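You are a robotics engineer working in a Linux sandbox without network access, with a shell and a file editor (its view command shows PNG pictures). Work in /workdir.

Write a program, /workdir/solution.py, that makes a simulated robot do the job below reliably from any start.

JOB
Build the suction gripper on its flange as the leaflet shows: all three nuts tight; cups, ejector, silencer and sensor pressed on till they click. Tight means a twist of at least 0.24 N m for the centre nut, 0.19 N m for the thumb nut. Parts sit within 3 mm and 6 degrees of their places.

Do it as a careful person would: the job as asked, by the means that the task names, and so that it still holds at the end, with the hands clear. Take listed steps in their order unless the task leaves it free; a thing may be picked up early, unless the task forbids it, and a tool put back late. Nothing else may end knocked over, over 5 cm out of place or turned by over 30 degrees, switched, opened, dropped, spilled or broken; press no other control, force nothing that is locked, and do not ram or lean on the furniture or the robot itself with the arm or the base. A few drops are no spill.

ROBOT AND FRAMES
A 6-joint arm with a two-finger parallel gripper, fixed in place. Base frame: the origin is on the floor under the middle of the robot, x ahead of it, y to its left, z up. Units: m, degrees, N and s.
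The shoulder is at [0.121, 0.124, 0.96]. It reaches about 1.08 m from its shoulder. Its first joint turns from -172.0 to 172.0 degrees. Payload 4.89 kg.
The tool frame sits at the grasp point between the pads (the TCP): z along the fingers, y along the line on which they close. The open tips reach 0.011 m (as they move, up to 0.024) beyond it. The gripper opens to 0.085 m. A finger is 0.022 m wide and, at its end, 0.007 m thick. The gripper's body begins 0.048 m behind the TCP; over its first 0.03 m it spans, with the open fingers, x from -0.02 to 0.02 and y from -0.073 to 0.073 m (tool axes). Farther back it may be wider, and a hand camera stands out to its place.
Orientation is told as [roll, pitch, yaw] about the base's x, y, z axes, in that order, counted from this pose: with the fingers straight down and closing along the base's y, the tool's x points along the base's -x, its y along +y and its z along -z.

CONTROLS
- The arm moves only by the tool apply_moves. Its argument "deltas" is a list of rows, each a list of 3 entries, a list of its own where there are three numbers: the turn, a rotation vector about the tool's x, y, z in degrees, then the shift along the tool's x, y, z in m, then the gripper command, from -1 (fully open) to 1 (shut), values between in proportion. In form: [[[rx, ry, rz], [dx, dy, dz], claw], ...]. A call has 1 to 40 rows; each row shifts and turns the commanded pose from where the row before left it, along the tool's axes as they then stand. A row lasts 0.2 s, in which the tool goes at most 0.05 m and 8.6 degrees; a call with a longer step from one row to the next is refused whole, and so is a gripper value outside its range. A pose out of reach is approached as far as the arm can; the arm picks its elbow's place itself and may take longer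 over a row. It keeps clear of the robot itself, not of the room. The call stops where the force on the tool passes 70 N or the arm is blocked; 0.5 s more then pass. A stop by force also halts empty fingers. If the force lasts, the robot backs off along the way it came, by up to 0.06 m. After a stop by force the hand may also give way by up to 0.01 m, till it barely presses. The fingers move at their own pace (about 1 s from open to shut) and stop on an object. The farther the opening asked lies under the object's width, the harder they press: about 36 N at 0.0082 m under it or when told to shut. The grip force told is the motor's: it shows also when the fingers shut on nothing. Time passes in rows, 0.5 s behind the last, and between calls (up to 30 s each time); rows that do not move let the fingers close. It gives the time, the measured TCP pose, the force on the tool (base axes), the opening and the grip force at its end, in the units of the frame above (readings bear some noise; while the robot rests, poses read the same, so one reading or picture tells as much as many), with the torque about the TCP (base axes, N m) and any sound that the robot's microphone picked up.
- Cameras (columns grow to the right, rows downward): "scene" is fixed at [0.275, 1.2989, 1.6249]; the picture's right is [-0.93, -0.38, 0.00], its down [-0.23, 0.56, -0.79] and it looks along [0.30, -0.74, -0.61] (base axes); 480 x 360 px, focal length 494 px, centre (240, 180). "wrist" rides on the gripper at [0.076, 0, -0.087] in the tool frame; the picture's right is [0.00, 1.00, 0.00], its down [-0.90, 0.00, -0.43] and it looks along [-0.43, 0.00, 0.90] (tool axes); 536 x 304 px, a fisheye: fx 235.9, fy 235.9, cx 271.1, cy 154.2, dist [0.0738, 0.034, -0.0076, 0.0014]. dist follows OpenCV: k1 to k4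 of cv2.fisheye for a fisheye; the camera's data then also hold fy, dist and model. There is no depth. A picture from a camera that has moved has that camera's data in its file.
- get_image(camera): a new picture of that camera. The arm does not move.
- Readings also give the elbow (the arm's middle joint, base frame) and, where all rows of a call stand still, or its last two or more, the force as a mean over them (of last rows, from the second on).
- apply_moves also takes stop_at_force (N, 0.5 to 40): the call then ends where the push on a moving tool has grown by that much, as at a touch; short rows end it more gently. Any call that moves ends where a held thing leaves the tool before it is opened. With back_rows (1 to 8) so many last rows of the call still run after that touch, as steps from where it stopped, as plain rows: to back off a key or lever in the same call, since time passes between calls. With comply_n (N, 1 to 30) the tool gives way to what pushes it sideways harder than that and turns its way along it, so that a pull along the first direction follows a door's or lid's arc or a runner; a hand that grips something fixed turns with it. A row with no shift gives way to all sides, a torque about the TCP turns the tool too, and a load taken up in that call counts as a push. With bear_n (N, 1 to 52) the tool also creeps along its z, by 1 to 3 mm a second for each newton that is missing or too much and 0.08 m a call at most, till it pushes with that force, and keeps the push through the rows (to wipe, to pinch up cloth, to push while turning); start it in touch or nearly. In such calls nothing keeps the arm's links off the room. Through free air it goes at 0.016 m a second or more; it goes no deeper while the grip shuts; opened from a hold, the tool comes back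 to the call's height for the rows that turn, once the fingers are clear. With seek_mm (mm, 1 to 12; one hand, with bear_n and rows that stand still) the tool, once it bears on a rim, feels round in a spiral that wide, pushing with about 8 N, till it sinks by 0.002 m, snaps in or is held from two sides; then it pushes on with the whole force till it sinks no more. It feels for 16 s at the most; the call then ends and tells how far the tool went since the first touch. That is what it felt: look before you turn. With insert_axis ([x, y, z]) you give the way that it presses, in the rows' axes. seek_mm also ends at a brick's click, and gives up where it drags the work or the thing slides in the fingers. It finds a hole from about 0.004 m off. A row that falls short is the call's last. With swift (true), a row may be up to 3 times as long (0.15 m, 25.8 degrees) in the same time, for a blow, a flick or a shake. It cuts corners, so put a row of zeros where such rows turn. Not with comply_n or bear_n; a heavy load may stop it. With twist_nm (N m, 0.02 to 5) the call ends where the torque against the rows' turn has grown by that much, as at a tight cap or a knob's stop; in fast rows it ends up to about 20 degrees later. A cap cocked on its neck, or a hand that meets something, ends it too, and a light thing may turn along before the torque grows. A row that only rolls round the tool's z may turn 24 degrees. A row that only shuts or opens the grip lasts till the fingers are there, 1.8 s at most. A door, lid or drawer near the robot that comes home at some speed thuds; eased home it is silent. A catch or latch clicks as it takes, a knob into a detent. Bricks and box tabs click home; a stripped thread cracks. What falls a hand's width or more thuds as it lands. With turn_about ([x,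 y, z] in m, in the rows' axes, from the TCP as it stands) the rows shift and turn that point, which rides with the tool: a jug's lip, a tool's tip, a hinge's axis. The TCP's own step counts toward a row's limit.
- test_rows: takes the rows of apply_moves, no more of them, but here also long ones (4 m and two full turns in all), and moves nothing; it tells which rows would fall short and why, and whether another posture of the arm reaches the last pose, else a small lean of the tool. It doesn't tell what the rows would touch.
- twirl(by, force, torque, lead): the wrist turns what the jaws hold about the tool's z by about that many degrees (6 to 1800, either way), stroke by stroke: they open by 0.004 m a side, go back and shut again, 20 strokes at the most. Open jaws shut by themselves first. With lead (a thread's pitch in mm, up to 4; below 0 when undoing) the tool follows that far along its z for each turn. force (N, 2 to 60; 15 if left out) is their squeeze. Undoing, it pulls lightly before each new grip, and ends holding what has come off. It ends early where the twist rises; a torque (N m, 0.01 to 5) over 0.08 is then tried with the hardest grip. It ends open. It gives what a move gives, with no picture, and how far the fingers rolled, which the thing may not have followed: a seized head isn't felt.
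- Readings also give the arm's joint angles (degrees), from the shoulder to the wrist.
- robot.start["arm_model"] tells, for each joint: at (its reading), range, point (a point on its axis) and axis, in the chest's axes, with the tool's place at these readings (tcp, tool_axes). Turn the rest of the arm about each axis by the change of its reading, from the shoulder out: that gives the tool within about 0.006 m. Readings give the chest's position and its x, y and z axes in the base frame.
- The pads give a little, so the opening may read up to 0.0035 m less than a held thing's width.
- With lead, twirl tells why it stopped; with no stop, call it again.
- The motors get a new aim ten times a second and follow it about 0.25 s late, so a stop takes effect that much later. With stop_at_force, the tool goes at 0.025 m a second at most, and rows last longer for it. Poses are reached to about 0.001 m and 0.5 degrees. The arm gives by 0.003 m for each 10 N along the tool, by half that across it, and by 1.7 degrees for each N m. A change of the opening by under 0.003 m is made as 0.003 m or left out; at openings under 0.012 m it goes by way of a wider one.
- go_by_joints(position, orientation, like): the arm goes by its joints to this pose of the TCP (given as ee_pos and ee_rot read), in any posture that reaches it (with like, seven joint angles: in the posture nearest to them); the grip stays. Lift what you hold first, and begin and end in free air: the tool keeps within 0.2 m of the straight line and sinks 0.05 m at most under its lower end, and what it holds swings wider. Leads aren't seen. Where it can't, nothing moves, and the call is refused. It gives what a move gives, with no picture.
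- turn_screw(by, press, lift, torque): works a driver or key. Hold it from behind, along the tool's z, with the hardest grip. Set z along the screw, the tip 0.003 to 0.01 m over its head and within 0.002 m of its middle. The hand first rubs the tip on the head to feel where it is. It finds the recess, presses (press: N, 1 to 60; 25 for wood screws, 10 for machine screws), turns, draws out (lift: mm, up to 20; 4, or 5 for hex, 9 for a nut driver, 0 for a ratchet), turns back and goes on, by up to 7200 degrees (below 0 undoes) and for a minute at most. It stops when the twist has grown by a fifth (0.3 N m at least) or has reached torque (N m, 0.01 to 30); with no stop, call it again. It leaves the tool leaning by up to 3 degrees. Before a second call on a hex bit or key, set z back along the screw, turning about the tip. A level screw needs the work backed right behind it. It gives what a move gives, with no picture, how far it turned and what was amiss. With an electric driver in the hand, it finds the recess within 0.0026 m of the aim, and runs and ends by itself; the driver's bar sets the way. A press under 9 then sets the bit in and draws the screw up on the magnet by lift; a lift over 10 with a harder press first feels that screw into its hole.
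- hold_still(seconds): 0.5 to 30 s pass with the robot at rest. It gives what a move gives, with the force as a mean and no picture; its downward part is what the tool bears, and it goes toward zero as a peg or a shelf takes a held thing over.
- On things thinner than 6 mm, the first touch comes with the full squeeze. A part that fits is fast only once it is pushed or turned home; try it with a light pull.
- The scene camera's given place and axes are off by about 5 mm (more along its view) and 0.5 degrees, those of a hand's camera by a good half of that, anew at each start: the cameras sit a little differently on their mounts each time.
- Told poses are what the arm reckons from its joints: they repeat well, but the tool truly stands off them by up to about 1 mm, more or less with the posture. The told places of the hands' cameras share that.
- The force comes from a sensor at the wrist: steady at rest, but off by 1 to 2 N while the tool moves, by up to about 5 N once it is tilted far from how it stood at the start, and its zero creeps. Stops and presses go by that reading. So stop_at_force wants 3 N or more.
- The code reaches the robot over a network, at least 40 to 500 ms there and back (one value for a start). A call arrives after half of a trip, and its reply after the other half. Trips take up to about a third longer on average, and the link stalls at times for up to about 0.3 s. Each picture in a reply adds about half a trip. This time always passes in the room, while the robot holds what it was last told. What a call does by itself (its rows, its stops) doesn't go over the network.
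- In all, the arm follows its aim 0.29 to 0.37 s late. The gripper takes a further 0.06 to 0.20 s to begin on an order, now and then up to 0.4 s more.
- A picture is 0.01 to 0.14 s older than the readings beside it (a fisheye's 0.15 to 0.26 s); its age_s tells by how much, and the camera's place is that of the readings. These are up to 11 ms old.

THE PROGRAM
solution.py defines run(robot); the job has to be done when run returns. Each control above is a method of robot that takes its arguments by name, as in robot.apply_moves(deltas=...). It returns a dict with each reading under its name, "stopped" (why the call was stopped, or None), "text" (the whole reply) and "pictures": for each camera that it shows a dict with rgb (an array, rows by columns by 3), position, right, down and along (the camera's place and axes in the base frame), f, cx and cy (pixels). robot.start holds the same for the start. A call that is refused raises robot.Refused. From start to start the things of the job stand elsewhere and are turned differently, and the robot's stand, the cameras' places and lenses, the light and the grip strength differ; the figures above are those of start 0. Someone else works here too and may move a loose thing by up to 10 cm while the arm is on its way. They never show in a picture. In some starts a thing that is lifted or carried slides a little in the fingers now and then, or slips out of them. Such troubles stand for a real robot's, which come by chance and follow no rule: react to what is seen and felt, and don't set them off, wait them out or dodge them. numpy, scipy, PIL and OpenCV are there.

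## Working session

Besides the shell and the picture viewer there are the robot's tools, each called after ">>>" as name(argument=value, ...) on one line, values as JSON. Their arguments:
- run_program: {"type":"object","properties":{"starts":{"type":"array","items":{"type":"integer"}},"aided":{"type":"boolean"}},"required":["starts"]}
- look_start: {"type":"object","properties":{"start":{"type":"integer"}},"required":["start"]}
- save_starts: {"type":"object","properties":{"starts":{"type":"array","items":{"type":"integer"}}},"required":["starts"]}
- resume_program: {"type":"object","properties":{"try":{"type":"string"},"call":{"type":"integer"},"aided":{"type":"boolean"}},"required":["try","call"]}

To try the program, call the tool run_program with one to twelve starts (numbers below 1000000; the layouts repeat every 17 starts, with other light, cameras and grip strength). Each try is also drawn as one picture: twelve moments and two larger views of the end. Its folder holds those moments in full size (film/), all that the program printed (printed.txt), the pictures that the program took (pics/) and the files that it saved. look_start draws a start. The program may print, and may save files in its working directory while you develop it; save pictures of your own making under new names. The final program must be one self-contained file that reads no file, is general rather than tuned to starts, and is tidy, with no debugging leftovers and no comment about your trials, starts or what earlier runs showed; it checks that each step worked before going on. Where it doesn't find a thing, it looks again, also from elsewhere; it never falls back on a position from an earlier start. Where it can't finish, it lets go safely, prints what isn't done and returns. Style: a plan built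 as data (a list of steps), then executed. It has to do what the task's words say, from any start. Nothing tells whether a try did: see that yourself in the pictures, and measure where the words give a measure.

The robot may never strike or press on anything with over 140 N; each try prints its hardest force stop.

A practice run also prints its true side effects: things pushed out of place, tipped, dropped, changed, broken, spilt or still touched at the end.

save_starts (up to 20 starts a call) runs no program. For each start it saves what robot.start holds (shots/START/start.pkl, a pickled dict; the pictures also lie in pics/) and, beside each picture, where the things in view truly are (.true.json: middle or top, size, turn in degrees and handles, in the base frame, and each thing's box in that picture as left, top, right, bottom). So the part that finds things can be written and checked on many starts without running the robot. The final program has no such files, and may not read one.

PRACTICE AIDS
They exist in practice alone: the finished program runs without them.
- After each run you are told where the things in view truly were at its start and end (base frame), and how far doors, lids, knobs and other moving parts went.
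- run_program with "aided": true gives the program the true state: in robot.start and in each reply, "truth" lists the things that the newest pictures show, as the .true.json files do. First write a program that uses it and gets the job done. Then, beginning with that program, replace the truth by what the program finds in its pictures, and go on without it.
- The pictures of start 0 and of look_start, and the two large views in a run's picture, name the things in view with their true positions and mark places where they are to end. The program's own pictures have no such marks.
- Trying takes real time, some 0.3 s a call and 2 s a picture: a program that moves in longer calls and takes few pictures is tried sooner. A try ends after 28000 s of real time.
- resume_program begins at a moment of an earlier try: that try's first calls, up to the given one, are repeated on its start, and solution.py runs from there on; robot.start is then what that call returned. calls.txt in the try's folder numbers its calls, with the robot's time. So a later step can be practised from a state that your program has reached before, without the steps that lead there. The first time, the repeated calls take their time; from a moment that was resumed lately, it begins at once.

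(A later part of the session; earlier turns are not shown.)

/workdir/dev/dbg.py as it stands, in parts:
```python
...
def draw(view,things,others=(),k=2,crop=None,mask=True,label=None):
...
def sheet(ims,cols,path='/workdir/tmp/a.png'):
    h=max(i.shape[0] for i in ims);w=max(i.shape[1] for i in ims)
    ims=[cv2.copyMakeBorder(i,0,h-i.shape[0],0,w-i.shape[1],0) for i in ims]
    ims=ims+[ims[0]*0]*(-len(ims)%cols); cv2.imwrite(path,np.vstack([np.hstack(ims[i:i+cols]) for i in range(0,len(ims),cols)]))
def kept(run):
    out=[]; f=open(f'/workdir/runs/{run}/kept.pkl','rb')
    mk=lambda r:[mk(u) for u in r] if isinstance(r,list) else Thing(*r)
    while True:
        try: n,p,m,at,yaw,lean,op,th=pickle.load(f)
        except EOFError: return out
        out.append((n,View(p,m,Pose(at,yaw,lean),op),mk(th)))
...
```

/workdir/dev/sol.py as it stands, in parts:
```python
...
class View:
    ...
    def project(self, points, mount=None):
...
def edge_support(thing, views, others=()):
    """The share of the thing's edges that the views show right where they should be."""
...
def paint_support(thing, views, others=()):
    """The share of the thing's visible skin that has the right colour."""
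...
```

```bash
cd /workdir; cat runs/009_start21/log.txt | cut -c1-230
```

```text
flange [585.92,385.28,739.61] -89.99 mount [1.39,-0.54,0.8,-0.12,0.11,-0.14] missing {}
sight pin [575.96,506.85,739.21] -180.00 by [-0.4,0.76,0.] 0.31
take pin lean 0 cost 0.00 off [0.29,-0.35,-0.] w 8.00 F [0.2,0.,0.2] 39.80
  load gripped [-0.31,-0.18,-0.18] -1.00 sup 0.14 0.15 w 8.00
  load over [0.15,-0.58,0.25] 1.39 sup 0.11 0.14 w 8.00
  down gap 13.20 xy [-0.53,0.18] F [-0.2,0.2,0.3] w 8.00 {"joints allow a turn about the tool's z of": [240.0, -110.0]} 93.60
  seek gap -0.50 xy [-1.05,0.68] F [1.,0.8,1.8] w 8.00 {'stopped': 'stopped in row 3: it sank and bears again, or is held from two sides; the commanded pose is now the measured one', "joints allow a turn about the tool's z of": [2
  done pin [0.64,0.26,0.] 0.00 sup 0.44 0.43 t 102.80
sight pin [771.97,34.11,739.21] 180.00 by [0.21,-0.07,0.] 0.50
take pin lean 0 cost 0.00 off [-0.38,-0.04,-0.] w 8.00 F [-0.1,0.,0.4] 39.80
  load gripped [-0.12,0.36,-0.05] -0.80 sup 0.24 0.24 w 8.00
  load over [0.19,-0.72,0.32] 1.20 sup 0.20 0.23 w 8.00
  down gap 13.70 xy [0.44,0.42] F [0.2,0.1,0.7] w 8.00 {"joints allow a turn about the tool's z of": [240.0, -100.0]} 127.60
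  seek gap -0.60 xy [-1.06,0.72] F [-0.4,0.,1.1] w 8.00 {'stopped': 'stopped in row 3: it sank and bears again, or is held from two sides; the commanded pose is now the measured one', "joints allow a turn about the tool's z of": [
  done pin [0.45,0.11,0.] 0.00 sup 0.65 0.47 t 137.40
make room ejector 0.97 15.24
sight ejector [489.48,293.8,739.61] 142.39 by [0.32,0.03,0.] 0.76
take ejector lean 0 cost 1.12 off [0.4,0.32,0.92] w 27.90 F [0.1,-0.2,0.7] 40.20
  load gripped [-0.17,0.58,-0.29] -1.01 sup 0.52 0.63 w 27.90
  load relay [-0.39,0.13,-0.28] -1.11 sup 0.54 0.62 w 27.90
relay ejector 0.00 gap 0.72 True
make room cup 0.33 inf
sight cup [663.46,286.21,739.61] 179.99 by [0.1,0.18,0.] 0.83
take cup lean 0 cost 0.33 off [0.41,0.2,0.99] w 23.90 F [0.,-0.3,2.] 39.20
  load gripped [-0.88,-0.03,0.68] 0.07 sup 0.40 0.43 w 23.90
  load relay [-1.81,-0.14,1.04] 3.65 sup 0.36 0.47 w 23.90
relay cup 0.00 gap 1.09 True
make room thumb nut 1.13 inf
sight thumb nut [626.93,473.64,739.61] 179.99 by [-0.85,0.,0.] 0.63
take thumb nut lean 0 cost 1.11 off [0.46,0.37,-0.] w 24.90 F [0.2,0.3,0.7] 40.60
  load gripped [-0.02,-0.88,-0.07] 0.06 sup 0.28 0.36 w 24.90
  load relay [-0.62,-0.3,-0.25] 0.43 sup 0.22 0.25 w 24.90
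relay thumb nut 0.00 gap 0.10 True
sight beam [760.1,414.,739.61] -72.03 by [-0.22,0.43,0.] 0.61
take beam lean 0 cost 0.96 off [-0.4,0.61,-0.09] w 35.90 F [0.,-0.6,0.5] 39.70
  load gripped [0.31,-0.14,-0.48] 0.02 sup 0.67 0.67 w 35.90
  load over [-0.11,-0.48,-0.36] -0.18 sup 0.66 0.67 w 35.90
  down gap 28.50 xy [0.23,0.07] F [-0.2,-0.2,-3.3] w 35.90 {"joints allow a turn about the tool's z of": [240.0, -110.0]} 230.80
  seek gap -0.40 xy [-1.27,-0.58] F [-0.8,0.5,-2.] w 35.90 {'stopped': 'stopped in row 3: it sank and bears again, or is held from two sides; the commanded pose is now the measured one', "joints allow a turn about the tool's z of"
  done beam [0.87,-0.31,0.] -0.03 sup 0.80 0.91 t 243.10
sight centre nut [553.71,703.75,739.61] -179.96 by [0.17,0.15,0.] 0.68
take centre nut lean 0 cost 0.00 off [0.38,-0.25,-0.49] w 34.80 F [0.4,0.5,1.1] 39.40
  load gripped [0.1,-0.49,-0.15] 0.80 sup 0.53 0.53 w 34.80
  load over [-0.59,0.23,0.26] 0.85 sup 0.50 0.50 w 34.80
  down gap 7.50 xy [0.34,-0.04] F [-0.4,0.2,0.7] w 33.30 {"joints allow a turn about the tool's z of": [150.0, -200.0]} 264.70
  twirl gap 4.60 xy [-0.89,0.13] F [0.2,0.5,0.5] w 50.30 {'fingers rolled': 1030.0, 'strokes': 7} 331.70
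  twirl gap 1.90 xy [-0.98,0.16] F [0.,0.7,0.5] w 50.30 {'fingers rolled': 900.0, 'strokes': 6} 399.40
  twirl gap 2.10 xy [-1.14,0.11] F [0.2,0.7,0.2] w 50.30 {'stopped': 'the twist at the wrist rose to the torque asked for', 'fingers rolled': 242.0, 'strokes': 4} 438.00
  done beam [-0.15,-0.43,0.] 0.13 sup 0.76 0.90 t 443.30
  done centre nut [0.19,-0.38,0.] 0.00 sup 0.65 0.91 t 446.20
sight cross arm [716.18,619.89,739.61] 134.30 by [0.23,0.21,0.] 0.71
take cross arm lean 0 cost 0.11 off [0.24,-0.07,0.62] w 22.00 F [-0.1,0.7,0.4] 40.00
  load gripped [0.19,-0.62,0.13] -0.32 sup 0.62 0.74 w 22.00
  load over [0.25,0.06,0.18] -0.17 sup 0.69 0.70 w 22.00
  down gap -0.10 xy [0.06,0.15] F [-1.3,-0.1,5.] w 22.00 {"joints allow a turn about the tool's z of": [140.0, -200.0]} 469.50
  done cross arm [-0.03,-0.01,0.] 0.21 sup 0.77 0.79 t 476.90
sight cross arm [758.61,770.3,739.61] 47.52 by [-0.07,0.16,0.] 0.61
take cross arm lean 40 cost 21.12 off [-0.28,0.16,0.19] w 6.80 F [1.1,0.9,0.7] 39.80
  load gripped [-0.14,-0.02,-0.4] 0.02 sup 0.63 0.65 w 6.80
  load relay [-0.29,-0.11,-0.35] -0.47 sup 0.53 0.57 w 6.80
relay cross arm 40.00 gap -0.24 True
sight cross arm [756.17,395.11,739.67] 47.79 by [0.19,-0.28,0.] 0.81
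take cross arm lean 0 cost 0.69 off [0.44,0.17,0.06] w 22.00 F [-0.6,0.6,0.4] 39.80
  load gripped [0.06,0.86,0.13] -0.11 sup 0.50 0.71 w 22.00
  load over [-0.28,0.5,-0.17] -0.23 sup 0.69 0.71 w 22.00
  down gap 12.16 xy [-0.52,0.46] F [0.3,0.6,0.2] w 22.00 {"joints allow a turn about the tool's z of": [160.0, -190.0]} 525.70
  seek gap -0.04 xy [-0.97,-0.94] F [-0.6,0.6,0.2] w 22.00 {'stopped': 'stopped in row 3: it sank and bears again, or is held from two sides; the commanded pose is now the measured one', "joints allow a turn about the tool's z of"
  done cross arm [0.7,-0.7,0.] 0.00 sup 0.85 0.72 t 537.30
sight thumb nut [596.43,575.18,739.65] -135.13 by [0.11,-0.58,0.] 0.62
take thumb nut lean 0 cost 0.50 off [-0.24,-0.25,0.16] w 24.30 F [0.,0.,0.8] 39.90
  load gripped [-0.39,-0.49,-0.06] 0.28 sup 0.23 0.25 w 24.30
  load over [-0.94,0.15,-0.5] 0.16 sup 0.21 0.48 w 24.30
  down gap 5.64 xy [-0.13,-0.09] F [0.4,0.6,1.2] w 23.20 {"joints allow a turn about the tool's z of": [140.0, -200.0]} 563.70
  twirl gap 2.54 xy [-1.,-0.51] F [0.2,0.8,0.3] w 35.20 {'fingers rolled': 1020.0, 'strokes': 7} 627.80
  twirl gap 0.14 xy [-0.71,-0.06] F [-0.1,1.3,0.5] w 35.20 {'fingers rolled': 900.0, 'strokes': 6} 689.20
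  twirl gap -0.96 xy [-0.22,0.24] F [-0.1,1.,0.3] w 35.20 {'stopped': 'the twist at the wrist rose to the torque asked for', 'fingers rolled': 268.0, 'strokes': 4} 725.30
  done cross arm [-0.12,0.09,0.] -0.02 sup 0.72 0.86 t 732.60
  done thumb nut [-0.01,0.82,0.] -0.00 sup 0.62 0.79 t 735.30
sight thumb nut [466.46,688.79,739.61] 179.99 by [-0.31,-0.26,0.] 0.52
take thumb nut lean 0 cost 0.00 off [0.12,-0.18,0.4] w 23.20 F [-0.3,1.,0.5] 39.30
  load gripped [-0.51,-0.31,-0.06] 0.62 sup 0.32 0.33 w 23.20
  load over [-0.73,0.27,-0.42] 0.78 sup 0.35 0.53 w 23.20
  down gap 10.90 xy [0.36,-0.07] F [0.,1.1,1.4] w 23.20 {"joints allow a turn about the tool's z of": [160.0, -190.0]} 760.90
  seek gap 5.50 xy [-1.89,-0.17] F [-0.7,0.7,2.5] w 23.20 {'stopped': 'stopped in row 3: it sank and bears again, or is held from two sides; the commanded pose is now the measured one', "joints allow a turn about the tool's z of":
  twirl gap 3.70 xy [-2.36,-0.15] F [0.4,0.5,0.4] w 35.20 {'fingers rolled': 1040.0, 'strokes': 7} 829.00
  twirl gap 1.71 xy [-2.02,0.] F [0.2,0.4,0.1] w 35.20 {'fingers rolled': 900.0, 'strokes': 6} 890.40
  twirl gap 1.71 xy [-2.36,-0.33] F [0.8,0.,-0.1] w 35.20 {'stopped': 'the twist at the wrist rose to the torque asked for', 'fingers rolled': 242.0, 'strokes': 4} 925.80
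  done cross arm [-0.,-0.85,0.] -0.33 sup 0.86 0.80 t 933.20
  done thumb nut [0.38,-0.89,0.] -0.00 sup 0.71 0.77 t 935.80
sight sleeve [470.9,366.86,739.61] -180.00 by [-0.18,0.5,0.] 0.68
take sleeve lean 0 cost 0.00 off [0.11,-0.21,0.17] w 16.00 F [0.6,0.1,0.5] 39.80
  load gripped [-0.01,-0.21,0.26] 0.54 sup 0.41 0.41 w 16.00
  load over [-0.01,0.15,0.64] 0.93 sup 0.50 0.50 w 16.00
  down gap 0.10 xy [0.7,-0.13] F [1.2,-2.7,4.8] w 16.00 {"joints allow a turn about the tool's z of": [140.0, -200.0]} 960.20
  done sleeve [0.,0.36,0.] 0.00 sup 0.77 0.90 t 966.20
sight sleeve [446.12,479.2,739.61] -179.99 by [0.05,0.36,0.] 0.70
take sleeve lean 0 cost 0.17 off [0.22,0.2,-0.13] w 14.80 F [0.4,0.4,0.7] 39.60
  load gripped [0.21,0.44,-0.11] 0.37 sup 0.47 0.48 w 14.80
  load over [-0.19,0.31,-0.14] 0.82 sup 0.46 0.45 w 14.80
  down gap -0.10 xy [0.2,-0.07] F [-0.2,-0.2,3.6] w 14.80 {"joints allow a turn about the tool's z of": [140.0, -210.0]} 988.60
  done sleeve [-0.22,0.4,0.] 0.00 sup 0.71 0.89 t 994.10
sight sleeve [520.21,593.72,739.61] -180.00 by [1.14,0.4,0.] 0.68
take sleeve lean 0 cost 0.00 off [-0.47,-0.39,0.18] w 16.00 F [0.5,0.7,0.3] 39.20
  load gripped [0.1,-0.05,-0.06] 0.43 sup 0.32 0.31 w 16.00
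  load over [-0.08,0.03,-0.07] 0.95 sup 0.50 0.49 w 16.00
  down gap -0.30 xy [0.06,0.33] F [1.3,0.6,1.3] w 16.00 {"joints allow a turn about the tool's z of": [160.0, -190.0]} 1018.90
  done sleeve [-0.73,-0.33,0.] -0.00 sup 0.78 0.89 t 1024.20
sight sleeve [563.73,643.88,739.61] -180.00 by [-0.67,-0.5,0.] 0.67
take sleeve lean 0 cost 0.00 off [0.,0.11,-0.53] w 16.00 F [0.2,0.6,0.8] 39.30
  load gripped [-0.08,-0.29,-0.06] 0.28 sup 0.27 0.26 w 16.00
  load over [-0.22,0.39,-0.34] 0.76 sup 0.38 0.43 w 16.00
  down gap -0.10 xy [0.09,0.48] F [-0.7,0.3,5.3] w 16.00 {"joints allow a turn about the tool's z of": [150.0, -190.0]} 1049.50
  done sleeve [-0.76,0.64,0.] 0.00 sup 0.73 0.91 t 1055.40
sight cup [714.93,255.98,739.7] -166.68 by [-0.21,0.61,0.] 0.78
take cup lean 0 cost 0.00 off [0.07,0.3,0.8] w 23.90 F [0.2,0.5,1.8] 40.00
  load gripped [-1.69,0.28,0.03] 1.48 sup 0.29 0.49 w 23.90
  load over [0.12,0.22,-0.39] -0.83 sup 0.58 0.60 w 28.90
  down gap 1.09 xy [0.22,0.02] F [0.9,0.3,1.] w 28.90 {"joints allow a turn about the tool's z of": [140.0, -200.0]} 1074.90
  press gap -1.20 xy [0.84,1.15] F [-2.7,-0.3,30.2] w 28.90 {"joints allow a turn about the tool's z of": [140.0, -200.0], 'heard': 'snap'} 1077.40
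  done cup [0.13,0.83,0.] -0.00 sup 0.86 0.91 t 1083.70
sight cup [646.58,186.04,739.61] -180.00 by [-0.05,0.04,0.] 0.78
take cup lean 0 cost 0.00 off [0.47,0.59,0.29] w 24.30 F [0.1,0.7,1.2] 40.10
  load gripped [-1.04,-0.28,0.68] -0.22 sup 0.32 0.38 w 24.30
  load over [-1.67,-0.62,0.69] 3.06 sup 0.30 0.43 w 24.30
  down gap 7.80 xy [0.08,-0.16] F [0.6,0.4,1.2] w 24.30 {"joints allow a turn about the tool's z of": [140.0, -210.0]} 1106.50
  seek gap -0.40 xy [0.29,0.08] F [0.5,0.9,1.2] w 29.30 {'stopped': 'stopped in row 3: it sank and bears again, or is held from two sides; the commanded pose is now the measured one', "joints allow a turn about the tool's z of": [
  press gap -1.50 xy [0.48,1.9] F [-3.2,0.4,28.8] w 29.30 {"joints allow a turn about the tool's z of": [140.0, -210.0]} 1111.60
  done cup [-0.69,0.85,0.] -0.00 sup 0.81 0.91 t 1118.00
sight cup [563.02,89.52,739.61] -180.00 by [0.2,0.25,0.] 0.81
take cup lean 0 cost 0.00 off [0.1,0.32,0.39] w 24.30 F [0.2,0.2,1.9] 39.60
  load gripped [-0.73,-0.26,0.7] -0.23 sup 0.33 0.38 w 24.30
  load over [-0.62,-0.68,0.51] -0.16 sup 0.33 0.41 w 24.30
  down gap 6.50 xy [-0.01,0.18] F [1.,0.9,-1.8] w 24.30 {"joints allow a turn about the tool's z of": [160.0, -190.0]} 1138.10
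  seek gap 0.80 xy [0.3,0.08] F [0.4,1.1,1.8] w 29.30 {'stopped': 'stopped in row 3: it sank and bears again, or is held from two sides; the commanded pose is now the measured one', "joints allow a turn about the tool's z of": [16
  press gap -1.10 xy [0.69,-0.12] F [-6.5,-1.3,30.1] w 29.30 {"joints allow a turn about the tool's z of": [160.0, -190.0], 'heard': 'snap'} 1143.20
  done cup [-0.46,0.02,0.] -0.00 sup 0.85 0.91 t 1149.00
sight cup [479.65,6.41,739.61] -179.99 by [-0.12,-0.05,0.] 0.80
take cup lean 0 cost 0.00 off [0.2,0.15,0.19] w 24.30 F [0.6,1.,1.4] 40.40
  load gripped [-1.5,0.4,1.5] 3.10 sup 0.35 0.40 w 24.30
  load over [-0.3,0.48,-0.62] -0.60 sup 0.51 0.63 w 29.30
  down gap 0.90 xy [0.09,0.61] F [0.6,0.3,0.9] w 29.30 {"joints allow a turn about the tool's z of": [150.0, -190.0]} 1171.10
  press gap -0.90 xy [0.58,0.37] F [-5.1,-1.2,28.7] w 29.30 {"joints allow a turn about the tool's z of": [150.0, -190.0], 'heard': 'snap'} 1173.60
  done cup [-0.52,0.33,0.] -0.00 sup 0.83 0.91 t 1179.90
sight sensor [586.33,-30.44,739.61] -179.97 by [0.27,-0.45,0.] 0.57
take sensor lean 0 cost 0.37 off [0.16,-0.14,-0.03] w 16.00 F [0.6,0.7,0.5] 39.80
  load gripped [-0.84,0.11,1.33] 0.55 sup 0.12 0.12 w 16.00
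  load over [-0.77,0.19,1.42] 0.08 sup 0.10 0.11 w 16.00
  down gap 1.20 xy [0.06,-0.4] F [0.8,0.6,1.3] w 16.00 {"joints allow a turn about the tool's z of": [140.0, -200.0]} 1206.50
  press gap -10.00 xy [1.94,-0.21] F [-2.7,-1.3,21.9] w 16.00 {"joints allow a turn about the tool's z of": [140.0, -200.0], 'heard': 'snap'} 1209.00
  done sensor [-0.24,0.18,0.] 0.00 sup 0.71 0.43 t 1215.00
sight ejector [465.27,215.39,739.68] -172.95 by [0.23,0.08,0.] 0.72
take ejector lean 0 cost 2.46 off [0.33,-0.62,-0.45] w 27.90 F [0.2,0.2,-0.1] 39.80
  load gripped [0.,0.33,-0.1] -0.94 sup 0.56 0.60 w 27.90
  load over [0.47,-0.31,0.17] -0.58 sup 0.36 0.43 w 27.90
  down gap 11.17 xy [-0.29,-0.52] F [0.9,0.5,0.6] w 27.90 {"joints allow a turn about the tool's z of": [240.0, -100.0]} 1239.00
  seek gap 1.47 xy [-1.94,1.23] F [0.2,0.1,1.3] w 27.90 {'stopped': 'stopped in row 3: it sank and bears again, or is held from two sides; the commanded pose is now the measured one', "joints allow a turn about the tool's z of": [
  press gap 0.07 xy [-1.88,1.13] F [-6.3,-2.2,29.8] w 27.90 {"joints allow a turn about the tool's z of": [240.0, -100.0], 'heard': 'snap'} 1246.00
  done ejector [-0.32,-1.09,0.] -0.31 sup 0.82 0.33 t 1252.20
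sight silencer [570.45,203.75,739.61] -179.99 by [0.21,-0.95,0.] 0.67
take silencer lean 0 cost 2.26 off [-0.15,-0.74,-0.07] w 17.70 F [0.9,0.4,0.3] 40.50
  load gripped [-0.51,1.48,0.67] -0.33 sup 0.19 0.39 w 17.70
  load over [-0.94,0.88,0.4] -0.70 sup 0.28 0.38 w 17.70
  down gap 1.30 xy [-0.37,-0.34] F [0.2,-0.3,1.7] w 17.70 {"joints allow a turn about the tool's z of": [150.0, -190.0]} 1280.50
  press gap 0.10 xy [-0.76,-0.34] F [-5.2,-4.8,29.7] w 17.70 {"joints allow a turn about the tool's z of": [150.0, -190.0], 'heard': 'snap'} 1282.90
  done silencer [0.08,0.52,0.] -0.00 sup 0.78 0.84 t 1289.10
```

```bash
cd /workdir; cat > dev/lg.py <<'E'
import sys,re
for r in sys.argv[1:]:
    print('==',r)
    for l in open(r+'/log.txt'):
        l=re.sub(r'"joints allow[^\]]*\],? ?','',l).replace("; the commanded pose is now the measured one","").replace("stopped in row 3: it sank and bears again, or is held from two sides","SANK").replace("the twist at the wrist rose to the torque asked for","TORQUE")
        print(l.rstrip()[:170])
E
python dev/lg.py runs/009_start{17,21,22,24,27,29} > tmp/all.txt; grep -n -E "^==|press|heard|TROUBLE|lost|wiggle" tmp/all.txt | cut -c1-150
```

```text
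1:== runs/009_start17
24:lost cup [591.99,358.21,740.01] 0.00
129:  press gap -1.20 xy [0.98,0.59] F [-2.8,-0.5,29.4] w 28.80 {'heard': 'snap'} 1038.40
137:  press gap -0.60 xy [0.08,-1.93] F [-7.8,-1.,29.5] w 28.80 {'heard': 'snap'} 1073.80
145:  press gap -1.20 xy [1.65,-1.49] F [-7.2,-0.1,29.2] w 29.10 {'heard': 'snap'} 1108.50
152:  seek gap -0.70 xy [0.14,-2.21] F [1.7,4.1,-0.5] w 28.80 {'stopped': 'SANK', 'the tool went since the first touch': [0.0002, -0.0029, -0.0091], '
153:  press gap -1.00 xy [0.4,-2.48] F [-7.3,-0.2,29.6] w 28.80 {} 1141.20
166:  press gap -6.76 xy [1.27,-0.69] F [-2.8,-0.1,25.2] w 16.00 {'heard': 'snap'} 1201.10
174:  press gap -0.20 xy [0.84,-2.4] F [-6.7,-1.3,29.] w 28.00 {'heard': 'snap'} 1237.10
182:  press gap -0.10 xy [0.51,-1.41] F [-6.7,-1.2,28.] w 17.10 {'heard': 'snap'} 1268.70
184:== runs/009_start21
303:  press gap -1.20 xy [0.84,1.15] F [-2.7,-0.3,30.2] w 28.90 {'heard': 'snap'} 1077.40
310:  seek gap -0.40 xy [0.29,0.08] F [0.5,0.9,1.2] w 29.30 {'stopped': 'SANK', 'the tool went since the first touch': [0.0004, 0.0002, -0.0081], 'hea
311:  press gap -1.50 xy [0.48,1.9] F [-3.2,0.4,28.8] w 29.30 {} 1111.60
319:  press gap -1.10 xy [0.69,-0.12] F [-6.5,-1.3,30.1] w 29.30 {'heard': 'snap'} 1143.20
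326:  press gap -0.90 xy [0.58,0.37] F [-5.1,-1.2,28.7] w 29.30 {'heard': 'snap'} 1173.60
333:  press gap -10.00 xy [1.94,-0.21] F [-2.7,-1.3,21.9] w 16.00 {'heard': 'snap'} 1209.00
341:  press gap 0.07 xy [-1.88,1.13] F [-6.3,-2.2,29.8] w 27.90 {'heard': 'snap'} 1246.00
348:  press gap 0.10 xy [-0.76,-0.34] F [-5.2,-4.8,29.7] w 17.70 {'heard': 'snap'} 1282.90
350:== runs/009_start22
388:lost centre nut [639.25,-263.64,739.21] 0.00
464:  press gap -1.20 xy [2.2,0.65] F [-5.1,5.8,30.6] w 29.20 {'heard': 'snap'} 1032.20
471:  seek gap 0.04 xy [0.25,1.46] F [0.8,-0.2,0.6] w 29.20 {'stopped': 'SANK', 'the tool went since the first touch': [0.0001, 0.0018, -0.0091], 'hea
472:  press gap -0.06 xy [0.53,1.27] F [-4.2,6.3,29.7] w 29.20 {} 1067.00
481:  press gap -1.86 xy [2.06,-2.04] F [-4.2,4.3,29.5] w 28.80 {'heard': 'snap'} 1125.90
488:  seek gap -0.60 xy [2.28,-0.17] F [0.2,-2.2,-0.6] w 29.20 {'stopped': 'SANK', 'the tool went since the first touch': [0.0023, -0.0003, -0.0093], 
489:  press gap -1.40 xy [2.37,-1.83] F [-3.,4.1,28.8] w 29.20 {} 1160.70
497:  press gap -6.35 xy [0.76,-0.5] F [-5.5,2.7,24.9] w 16.00 {'heard': 'snap'} 1197.90
505:  press gap 0.02 xy [1.94,-0.64] F [-2.8,6.6,28.6] w 28.10 {'heard': 'snap'} 1231.30
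513:  press gap -0.28 xy [0.56,0.99] F [-6.6,7.2,29.1] w 17.60 {'heard': 'snap'} 1269.10
515:== runs/009_start24
665:  press gap -1.00 xy [1.39,0.24] F [-6.5,5.3,31.8] w 28.80 {'heard': 'snap'} 1154.80
672:  seek gap -0.50 xy [-0.12,2.37] F [0.5,0.5,1.8] w 28.30 {'stopped': 'SANK', 'the tool went since the first touch': [0.0, 0.0021, -0.0094], 'heard
673:  press gap -0.70 xy [0.04,2.5] F [-8.5,2.,29.9] w 28.30 {} 1194.00
680:  seek gap 0.00 xy [-0.63,0.78] F [0.2,2.,0.7] w 29.30 {'stopped': 'SANK', 'the tool went since the first touch': [-0.0011, 0.0005, -0.0078], 'hea
681:  press gap -1.30 xy [-0.34,-0.81] F [-5.6,1.9,29.1] w 28.80 {} 1225.90
689:  press gap -2.30 xy [0.63,-1.94] F [-5.8,1.3,29.9] w 29.30 {'heard': 'snap'} 1272.80
696:  seek gap -0.39 xy [-2.51,0.09] F [2.1,0.2,0.1] w 16.10 {'stopped': 'SANK', 'the tool went since the first touch': [-0.003, 0.0006, -0.0124], 'he
697:  press gap -9.99 xy [-0.62,-0.13] F [-1.,4.1,21.7] w 16.10 {} 1308.30
704:  press gap -0.20 xy [0.46,-0.84] F [-3.6,3.2,31.5] w 28.10 {'heard': 'snap'} 1338.30
712:  press gap -0.57 xy [-0.19,0.31] F [-0.9,3.6,28.3] w 17.50 {'heard': 'snap'} 1375.90
714:== runs/009_start27
847:  press gap -1.50 xy [1.16,-1.46] F [-5.2,-0.8,29.7] w 29.10 {'heard': 'snap'} 1066.60
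855:  press gap -1.23 xy [0.4,0.63] F [-6.1,1.3,29.8] w 29.10 {'heard': 'snap'} 1099.30
863:  press gap -0.40 xy [-1.21,-2.07] F [-6.3,-4.2,29.9] w 28.80 {'heard': 'snap'} 1129.00
871:  press gap -0.39 xy [-1.89,-0.04] F [-10.4,-2.8,29.9] w 28.80 {'heard': 'snap'} 1159.60
878:  press gap -7.19 xy [1.,-0.75] F [-1.1,-3.2,22.9] w 16.00 {'heard': 'snap'} 1186.30
886:  press gap -0.03 xy [-0.83,-0.57] F [-10.5,-2.4,29.7] w 28.20 {'heard': 'snap'} 1217.70
894:  press gap -0.59 xy [0.46,-1.81] F [-4.2,-0.5,28.2] w 17.30 {'heard': 'snap'} 1251.00
896:== runs/009_start29
1001:lost sleeve [896.,538.27,739.81] 0.00
1018:  press gap -0.80 xy [-0.08,0.93] F [-4.6,0.4,30.3] w 28.80 {'heard': 'snap'} 1125.70
1026:  press gap -1.79 xy [0.14,2.92] F [-4.6,-2.6,28.7] w 28.80 {'heard': 'snap'} 1164.20
1033:  seek gap -0.50 xy [0.13,0.53] F [0.6,-3.2,2.] w 28.80 {'stopped': 'SANK', 'the tool went since the first touch': [0.0004, 0.0008, -0.0092], 'he
1034:  press gap -0.70 xy [0.32,0.4] F [-5.5,-2.8,29.5] w 28.80 {} 1199.80
1041:  seek gap -0.79 xy [-0.25,0.96] F [-0.1,-1.4,1.5] w 28.80 {'stopped': 'SANK', 'the tool went since the first touch': [-0.0004, 0.0005, -0.0082],
1042:  press gap -0.89 xy [-0.05,0.95] F [-7.4,-2.3,29.5] w 28.80 {} 1234.00
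1049:  press gap -8.20 xy [2.14,0.1] F [-1.2,-1.1,21.9] w 16.10 {'heard': 'snap'} 1267.20
1057:  press gap 0.10 xy [-2.33,0.42] F [-5.4,-1.1,28.1] w 28.10 {'heard': 'snap'} 1309.00
1069:  press gap -0.60 xy [0.24,0.09] F [-3.8,-0.1,29.1] w 17.70 {'heard': 'snap'} 1367.20
```

```bash
cd /workdir; grep -E "^==|twirl" tmp/all.txt | sed 's/xy.*w /w /' | cut -c1-110 | awk '{printf "%s | ", $0; if ($0 ~ /TORQUE|==/) printf "\n"}' | sed "s/'fingers rolled'/r/g; s/'strokes'/s/g; s/  twirl //g" | cut -c1-260; ls runs/009_start21; cat runs/009_start21/printed.txt | tail -30
```

```text
== runs/009_start17 | 
gap 5.40 w 50.40 {r: 1040.0, s: 7} 302.60 | gap 1.30 w 50.40 {r: 900.0, s: 6} 368.20 | gap 0.71 w 50.10 {'stopped': 'TORQUE', r: 235.0, s: 4} 404.40 | 
gap 2.90 w 35.30 {r: 1030.0, s: 7} 579.30 | gap 2.50 w 35.30 {r: 900.0, s: 6} 641.40 | gap 2.21 w 35.30 {'stopped': 'TORQUE', r: 268.0, s: 4} 676.10 | 
gap 4.42 w 35.30 {r: 1050.0, s: 7} 786.10 | gap 3.22 w 35.30 {r: 900.0, s: 6} 846.30 | gap 2.62 w 35.30 {'stopped': 'TORQUE', r: 242.0, s: 4} 881.70 | 
== runs/009_start21 | 
gap 4.60 w 50.30 {r: 1030.0, s: 7} 331.70 | gap 1.90 w 50.30 {r: 900.0, s: 6} 399.40 | gap 2.10 w 50.30 {'stopped': 'TORQUE', r: 242.0, s: 4} 438.00 | 
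gap 2.54 w 35.20 {r: 1020.0, s: 7} 627.80 | gap 0.14 w 35.20 {r: 900.0, s: 6} 689.20 | gap -0.96 w 35.20 {'stopped': 'TORQUE', r: 268.0, s: 4} 725.30 | 
gap 3.70 w 35.20 {r: 1040.0, s: 7} 829.00 | gap 1.71 w 35.20 {r: 900.0, s: 6} 890.40 | gap 1.71 w 35.20 {'stopped': 'TORQUE', r: 242.0, s: 4} 925.80 | 
== runs/009_start22 | 
gap 4.81 w 53.60 {r: 1070.0, s: 7} 307.30 | gap 3.00 w 53.60 {r: 900.0, s: 6} 377.00 | gap 2.81 w 53.60 {'stopped': 'TORQUE', r: 200.0, s: 4} 413.50 | 
gap 3.90 w 37.60 {r: 1060.0, s: 7} 569.10 | gap 2.60 w 37.60 {r: 900.0, s: 6} 632.60 | gap 2.71 w 37.60 {'stopped': 'TORQUE', r: 238.0, s: 4} 669.50 | 
gap 4.30 w 36.40 {r: 1080.0, s: 7} 767.60 | gap 3.10 w 35.30 {r: 900.0, s: 6} 830.40 | gap 3.70 w 35.60 {'stopped': 'TORQUE', r: 181.0, s: 4} 864.50 | 
== runs/009_start24 | 
gap 4.70 w 53.50 {r: 1080.0, s: 7} 439.60 | gap 2.80 w 53.50 {r: 900.0, s: 6} 504.70 | gap 2.21 w 53.50 {'stopped': 'TORQUE', r: 202.0, s: 4} 540.80 | 
gap 4.50 w 35.30 {r: 1070.0, s: 7} 731.30 | gap 3.40 w 35.30 {r: 900.0, s: 6} 792.50 | gap 3.31 w 35.30 {'stopped': 'TORQUE', r: 203.0, s: 4} 825.80 | 
gap 0.21 w 35.30 {r: 1090.0, s: 7} 921.60 | gap -2.30 w 35.30 {r: 900.0, s: 6} 983.40 | gap -1.90 w 35.30 {'stopped': 'TORQUE', r: 143.0, s: 3} 1008.70 | 
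== runs/009_start27 | 
gap 4.50 w 51.50 {r: 1030.0, s: 7} 353.10 | gap 1.70 w 50.60 {r: 900.0, s: 6} 417.90 | gap 1.00 w 50.60 {'stopped': 'TORQUE', r: 259.0, s: 4} 456.50 | 
gap 4.80 w 35.20 {r: 1020.0, s: 7} 607.10 | gap 3.60 w 35.20 {r: 900.0, s: 6} 668.20 | gap 3.31 w 35.20 {'stopped': 'TORQUE', r: 267.0, s: 4} 703.60 | 
gap 3.60 w 35.20 {r: 1040.0, s: 7} 799.50 | gap 0.90 w 35.20 {r: 900.0, s: 6} 861.90 | gap 0.20 w 35.20 {'stopped': 'TORQUE', r: 242.0, s: 4} 896.50 | 
== runs/009_start29 | 
gap 5.81 w 52.00 {r: 1040.0, s: 7} 348.70 | gap 4.90 w 52.40 {r: 900.0, s: 6} 415.10 | gap 5.00 w 51.50 {'stopped': 'TORQUE', r: 239.0, s: 4} 452.90 | 
gap 3.80 w 36.30 {r: 1030.0, s: 7} 639.40 | gap 1.30 w 35.20 {r: 900.0, s: 6} 701.50 | gap 0.51 w 35.20 {'stopped': 'TORQUE', r: 265.0, s: 4} 737.40 | 
gap 4.12 w 35.20 {r: 1050.0, s: 7} 843.10 | gap 1.53 w 35.20 {r: 900.0, s: 6} 906.00 | gap 0.83 w 35.20 {'stopped': 'TORQUE', r: 240.0, s: 4} 942.00 | 
calls.txt
film
film.png
kept.pkl
log.txt
pics
printed.txt
solution.py
```

```bash
cd /workdir; python - <<'E'
import re,numpy as np,collections
kind=None;D=collections.defaultdict(list);run=None
for l in open('tmp/all.txt'):
    if l.startswith('=='): run=l.split('start')[1].strip()
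    if l.startswith('take'): kind=l[5:].split(' lean')[0]; lean=l.split('lean ')[1].split()[0]
    m=re.match(r'\s+load (\w+) (\[.*?\]) (\S+) sup (\S+) (\S+) w (\S+)',l)
    if m:
        v=np.array(eval(m[2]));a=float(m[3])
        D[kind].append((*v,a,float(m[4]),float(m[5])))
        if abs(v).max()>1.9 or abs(a)>4: print(run,kind,lean,l.strip())
for k,v in D.items():
    v=np.array(v); print(k,len(v),np.round(v.mean(0),2),np.round(v.std(0),2),np.round(v[:,5].min(),2))
E
grep -E "^==|  down" tmp/all.txt | awk '{printf "%s ", ($1=="==")?"\n"$2:$3}'; cat runs/009_start21/calls.txt | head -30
```

```text
17 cup 0 load relay [-0.89,1.93,-0.8] 0.83 sup 0.19 0.44 w 24.10
17 ejector 0 load over [-2.5,1.14,-1.1] -1.34 sup 0.13 0.50 w 28.00
24 cup 0 load gripped [-2.13,0.17,1.12] 1.52 sup 0.49 0.56 w 24.00
24 cup 0 load gripped [-2.05,0.51,0.48] 0.90 sup 0.47 0.54 w 24.50
27 cup 0 load gripped [-2.12,-0.15,1.02] 2.85 sup 0.26 0.41 w 24.00
29 cup 0 load gripped [-2.07,0.12,1.54] 2.70 sup 0.39 0.55 w 23.90
pin 24 [-0.27  0.   -0.12 -0.13  0.19  0.23] [0.56 0.54 0.33 0.81 0.09 0.07] 0.11
cross arm 32 [ 0.04  0.31  0.05 -0.25  0.48  0.71] [0.56 0.85 0.33 0.21 0.16 0.07] 0.55
cup 58 [-0.78  0.1   0.3   1.27  0.39  0.49] [0.73 0.58 0.69 1.55 0.1  0.09] 0.32
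beam 12 [-0.08 -0.34 -0.23 -0.05  0.59  0.72] [0.57 0.62 0.24 0.07 0.19 0.06] 0.56
centre nut 12 [ 0.35  0.19 -0.17  0.55  0.48  0.56] [0.57 0.76 0.26 0.19 0.11 0.05] 0.48
thumb nut 30 [-0.05  0.04 -0.24  0.21  0.29  0.38] [0.58 0.78 0.2  0.33 0.12 0.11] 0.15
sleeve 60 [ 0.08  0.21 -0.15  0.37  0.34  0.38] [0.3  0.68 0.26 0.3  0.11 0.11] 0.1
sensor 16 [-0.83  0.11  0.77  0.03  0.08  0.12] [0.33 0.66 0.32 0.22 0.06 0.14] 0.0
ejector 22 [-0.28  0.03 -0.51 -1.11  0.4   0.58] [0.65 0.82 0.34 0.25 0.11 0.07] 0.43
silencer 28 [-0.28  0.03  0.6  -0.21  0.38  0.41] [0.3  0.51 0.17 0.41 0.08 0.06] 0.22

runs/009_start17 13.80 12.30 15.90 13.90 12.18 0.15 10.90 5.72 33.00 -0.10 0.04 -0.20 1.10 8.90 8.59 8.50 10.93 11.00 8.00 
runs/009_start21 13.20 13.70 28.50 7.50 -0.10 12.16 5.64 10.90 0.10 -0.10 -0.30 -0.10 1.09 7.80 6.50 0.90 1.20 11.17 1.30 
runs/009_start22 -0.40 -0.50 0.40 7.50 0.10 21.60 5.70 6.10 -0.30 -0.00 31.30 33.50 8.50 9.04 9.30 8.80 11.30 10.12 5.90 
runs/009_start24 13.50 -0.40 0.40 7.40 11.70 22.70 6.00 11.00 0.00 0.30 -0.08 0.50 7.30 9.00 8.00 7.40 12.20 1.20 6.53 
runs/009_start27 -0.40 -0.70 29.90 7.70 -0.08 -0.10 10.80 5.70 0.10 31.20 32.94 32.85 8.50 8.87 8.60 7.70 1.01 9.67 5.90 
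runs/009_start29 13.50 13.30 29.10 7.50 22.00 12.00 5.80 10.92 -0.10 -0.07 -0.20 0.01 0.90 6.70 8.90 7.90 1.30 11.10 1.40 1 2.2 s apply_moves
2 3.3 s apply_moves
3 3.6 s get_image
4 8.4 s apply_moves
5 9.7 s apply_moves
6 9.9 s get_image
7 15.8 s apply_moves
8 16.9 s apply_moves
9 17.2 s get_image
10 20.8 s apply_moves
11 21.9 s apply_moves
12 22.1 s get_image
13 24.8 s apply_moves
14 25.9 s apply_moves
15 28.8 s apply_moves
16 29.9 s apply_moves
17 31.2 s apply_moves
18 34.5 s apply_moves
19 35.5 s apply_moves
20 35.8 s get_image
21 37.8 s apply_moves
22 38.9 s apply_moves
23 39.1 s get_image
24 41.2 s apply_moves
25 42.3 s apply_moves
26 42.5 s get_image
27 44.5 s apply_moves
28 45.6 s apply_moves
29 45.9 s get_image
30 47.9 s apply_moves
```

View /workdir/runs/009_start21/film.png

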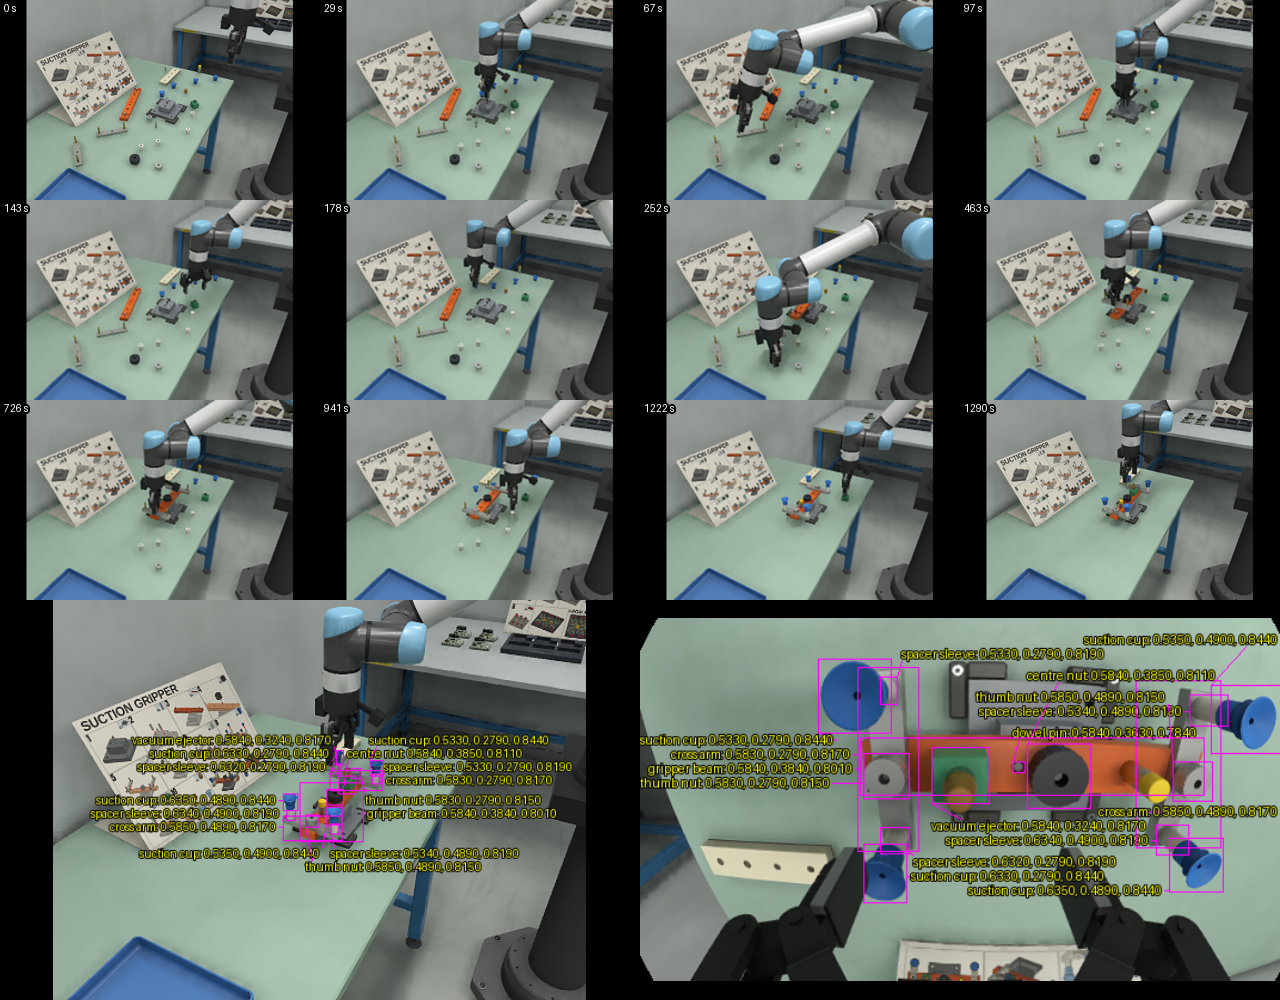

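```bash
cd /workdir; sed -n 1,183p tmp/all.txt | grep -E "take|load|relay|lost" | cut -c1-90 | awk '/^take/{printf "\n%s %s %s|",$2,$3,$4;next} /load/{printf " %s %s %s|",$2,$3,$4}' ; echo; python dev/lg.py runs/009_start25 runs/009_start32 | grep -vE "load|down|done|seek|twirl|press" | cut -c1-110 | sed -n '1,12p;50,200p'
```

```text
pin lean 0| gripped [-0.27,0.61,-0.1] -0.82| over [-1.53,-0.07,-0.84] 0.51|
pin lean 0| gripped [0.15,0.48,0.17] -0.92| over [-1.29,0.42,-0.66] -0.56|
cross arm lean| gripped [-0.06,0.6,0.08] -0.24| relay [1.41,1.17,-0.03] -0.27|
cup lean 0| gripped [-0.9,0.3,-0.04] 2.93| relay [-0.89,1.93,-0.8] 0.83|
beam lean 0| gripped [-0.1,-0.58,-0.22] -0.12| over [-0.25,-0.97,-0.12] -0.05|
centre nut lean| gripped [1.14,1.53,-0.56] 0.61| over [1.65,1.09,-0.23] 0.31|
cross arm lean| gripped [0.24,1.58,0.04] -0.31| over [0.87,1.23,0.26] -0.27|
cross arm lean| gripped [-0.58,0.97,0.85] 0.06| relay [-0.54,1.24,0.42] 0.13|
cross arm lean| gripped [0.11,1.38,0.09] -0.34| over [1.02,0.7,-0.09] -0.02|
thumb nut lean| gripped [-0.09,0.81,-0.19] -0.02| over [1.5,1.19,0.16] -0.52|
thumb nut lean| gripped [0.38,1.15,-0.27] -0.07| relay [0.57,0.9,-0.18] 0.01|
thumb nut lean| gripped [-0.05,1.37,-0.47] 0.05| over [0.6,0.67,-0.38] -0.11|
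sleeve lean 0| gripped [0.74,1.26,-0.03] 0.40| over [1.02,0.83,0.] 0.59|
sleeve lean 0| gripped [-0.22,1.29,-0.24] 0.33| over [0.34,0.97,-0.18] 0.55|
sleeve lean 32| gripped [0.33,0.99,-0.63] 0.31| relay [0.32,0.82,-0.86] 0.46|
sleeve lean 0| gripped [-0.09,1.13,-0.26] 0.35| over [0.7,0.92,0.05] 0.42|
sleeve lean 0| gripped [0.2,1.16,-0.16] 0.18| over [0.98,0.95,-0.14] 0.67|
cup lean 0| gripped [-0.71,-0.05,0.25] 2.58| over [0.14,0.7,-0.46] 2.92|
cup lean 0| gripped [-0.8,0.48,0.35] 3.45| over [-1.2,1.03,0.36] 2.86|
cup lean 0| gripped [-0.65,0.68,0.32] 2.71| over [0.51,1.42,-0.08] 2.55|
cup lean 0| gripped [-0.41,0.29,-0.26] 0.17| over [0.,1.52,-1.16] -0.55|
sensor lean 30| gripped [-1.2,0.95,0.84] 0.02| relay [-1.77,-1.23,0.8] 0.16|
sensor lean 0| gripped [-0.49,0.66,0.36] 0.19| over [-0.94,0.64,0.16] -0.03|
ejector lean 0| gripped [-0.33,0.61,-0.65] -1.39| over [-2.5,1.14,-1.1] -1.34|
silencer lean 0| gripped [-0.5,0.53,0.44] -0.88| over [-0.33,0.63,0.97] -1.28|
== runs/009_start25
flange [585.64,234.17,739.91] -90.01 mount [1.24,-1.61,-6.19,0.08,0.09,-0.06] missing {}
lost pin [684.53,245.89,739.51] 0.17
lost pin [429.27,107.26,739.51] 0.15
lost pin [430.01,107.1,739.51] 0.19
lost pin [429.93,107.24,739.51] 0.21
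lost pin [429.98,107.27,739.51] 0.16
== runs/009_start32
flange [635.45,285.31,740.21] -90.05 mount [-1.6,2.15,-4.67,-0.05,0.43,0.21] missing {}
sight pin [559.52,35.92,739.81] 180.00 by [-0.02,-0.53,0.] 0.37
take pin lean 0 cost 0.00 off [-0.84,0.49,0.09] w 8.00 F [-0.1,-0.2,0.8] 36.60
sight pin [548.61,-94.43,739.81] 180.00 by [-0.41,0.15,0.] 0.63
take cup lean 0 cost 0.00 off [-0.43,0.27,0.59] w 24.40 F [1.5,1.2,1.4] 35.60
sight cup [540.22,106.5,740.21] 179.98 by [-0.09,-0.38,0.] 0.78
take cup lean 0 cost 0.50 off [0.26,-0.17,-0.71] w 24.00 F [1.8,1.3,1.6] 36.10
sight cup [468.37,77.66,740.21] 179.99 by [0.03,0.29,0.] 0.83
take cup lean 0 cost 0.00 off [0.63,-0.03,0.49] w 24.40 F [0.7,2.,2.] 35.90
sight cup [902.76,-7.33,740.21] -180.00 by [0.03,0.68,0.] 0.81
take cup lean 0 cost 0.00 off [-0.31,0.33,1.19] w 24.40 F [1.4,1.8,1.1] 36.30
sight sensor [883.02,89.81,740.21] -179.99 by [-1.01,0.09,0.] 0.40
take sensor lean 24 cost 14.06 off [0.19,-0.61,0.03] w 16.00 F [0.4,0.9,0.5] 35.50
relay sensor 24.00 gap -0.09 True
sight sensor [654.2,-24.38,740.21] 161.71 by [-0.54,-0.1,0.] 0.46
take sensor lean 0 cost 0.00 off [-0.04,0.23,-0.33] w 16.00 F [1.3,1.,0.6] 35.40
sight ejector [655.3,76.,740.29] -13.34 by [0.31,0.69,0.] 0.81
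take ejector lean 0 cost 0.09 off [0.17,0.03,0.24] w 28.00 F [2.1,1.8,0.9] 35.80
lost silencer [823.82,70.78,740.21] 0.00
sight silencer [821.78,-20.18,749.91] 87.47 by [0.23,-0.07,0.] 0.59
```

```bash
cd /workdir/dev; cat > v5.py <<'E'
from dbg import *
ims=[]
for r in sorted(os.listdir('/workdir/runs')):
    if not r.startswith('009'): continue
    try: K=kept(r)
    except: continue
    for n,v,th in K:
        if n=='sight' and th[0].kind==sys.argv[1]:
            t=th[0]; c=(v.project(t.middle),30)
            a=draw(v,[],k=3,crop=c,mask=False,label=r[9:]); b=draw(v,[t],k=3,crop=c,mask=False,label='%.2f %.2f'%(edge_support(t,[v]),paint_support(t,[v])))
            ims.append(np.hstack([a,b]))
sheet(ims,4)
E
python v5.py pin
```

```text
(no output)
```

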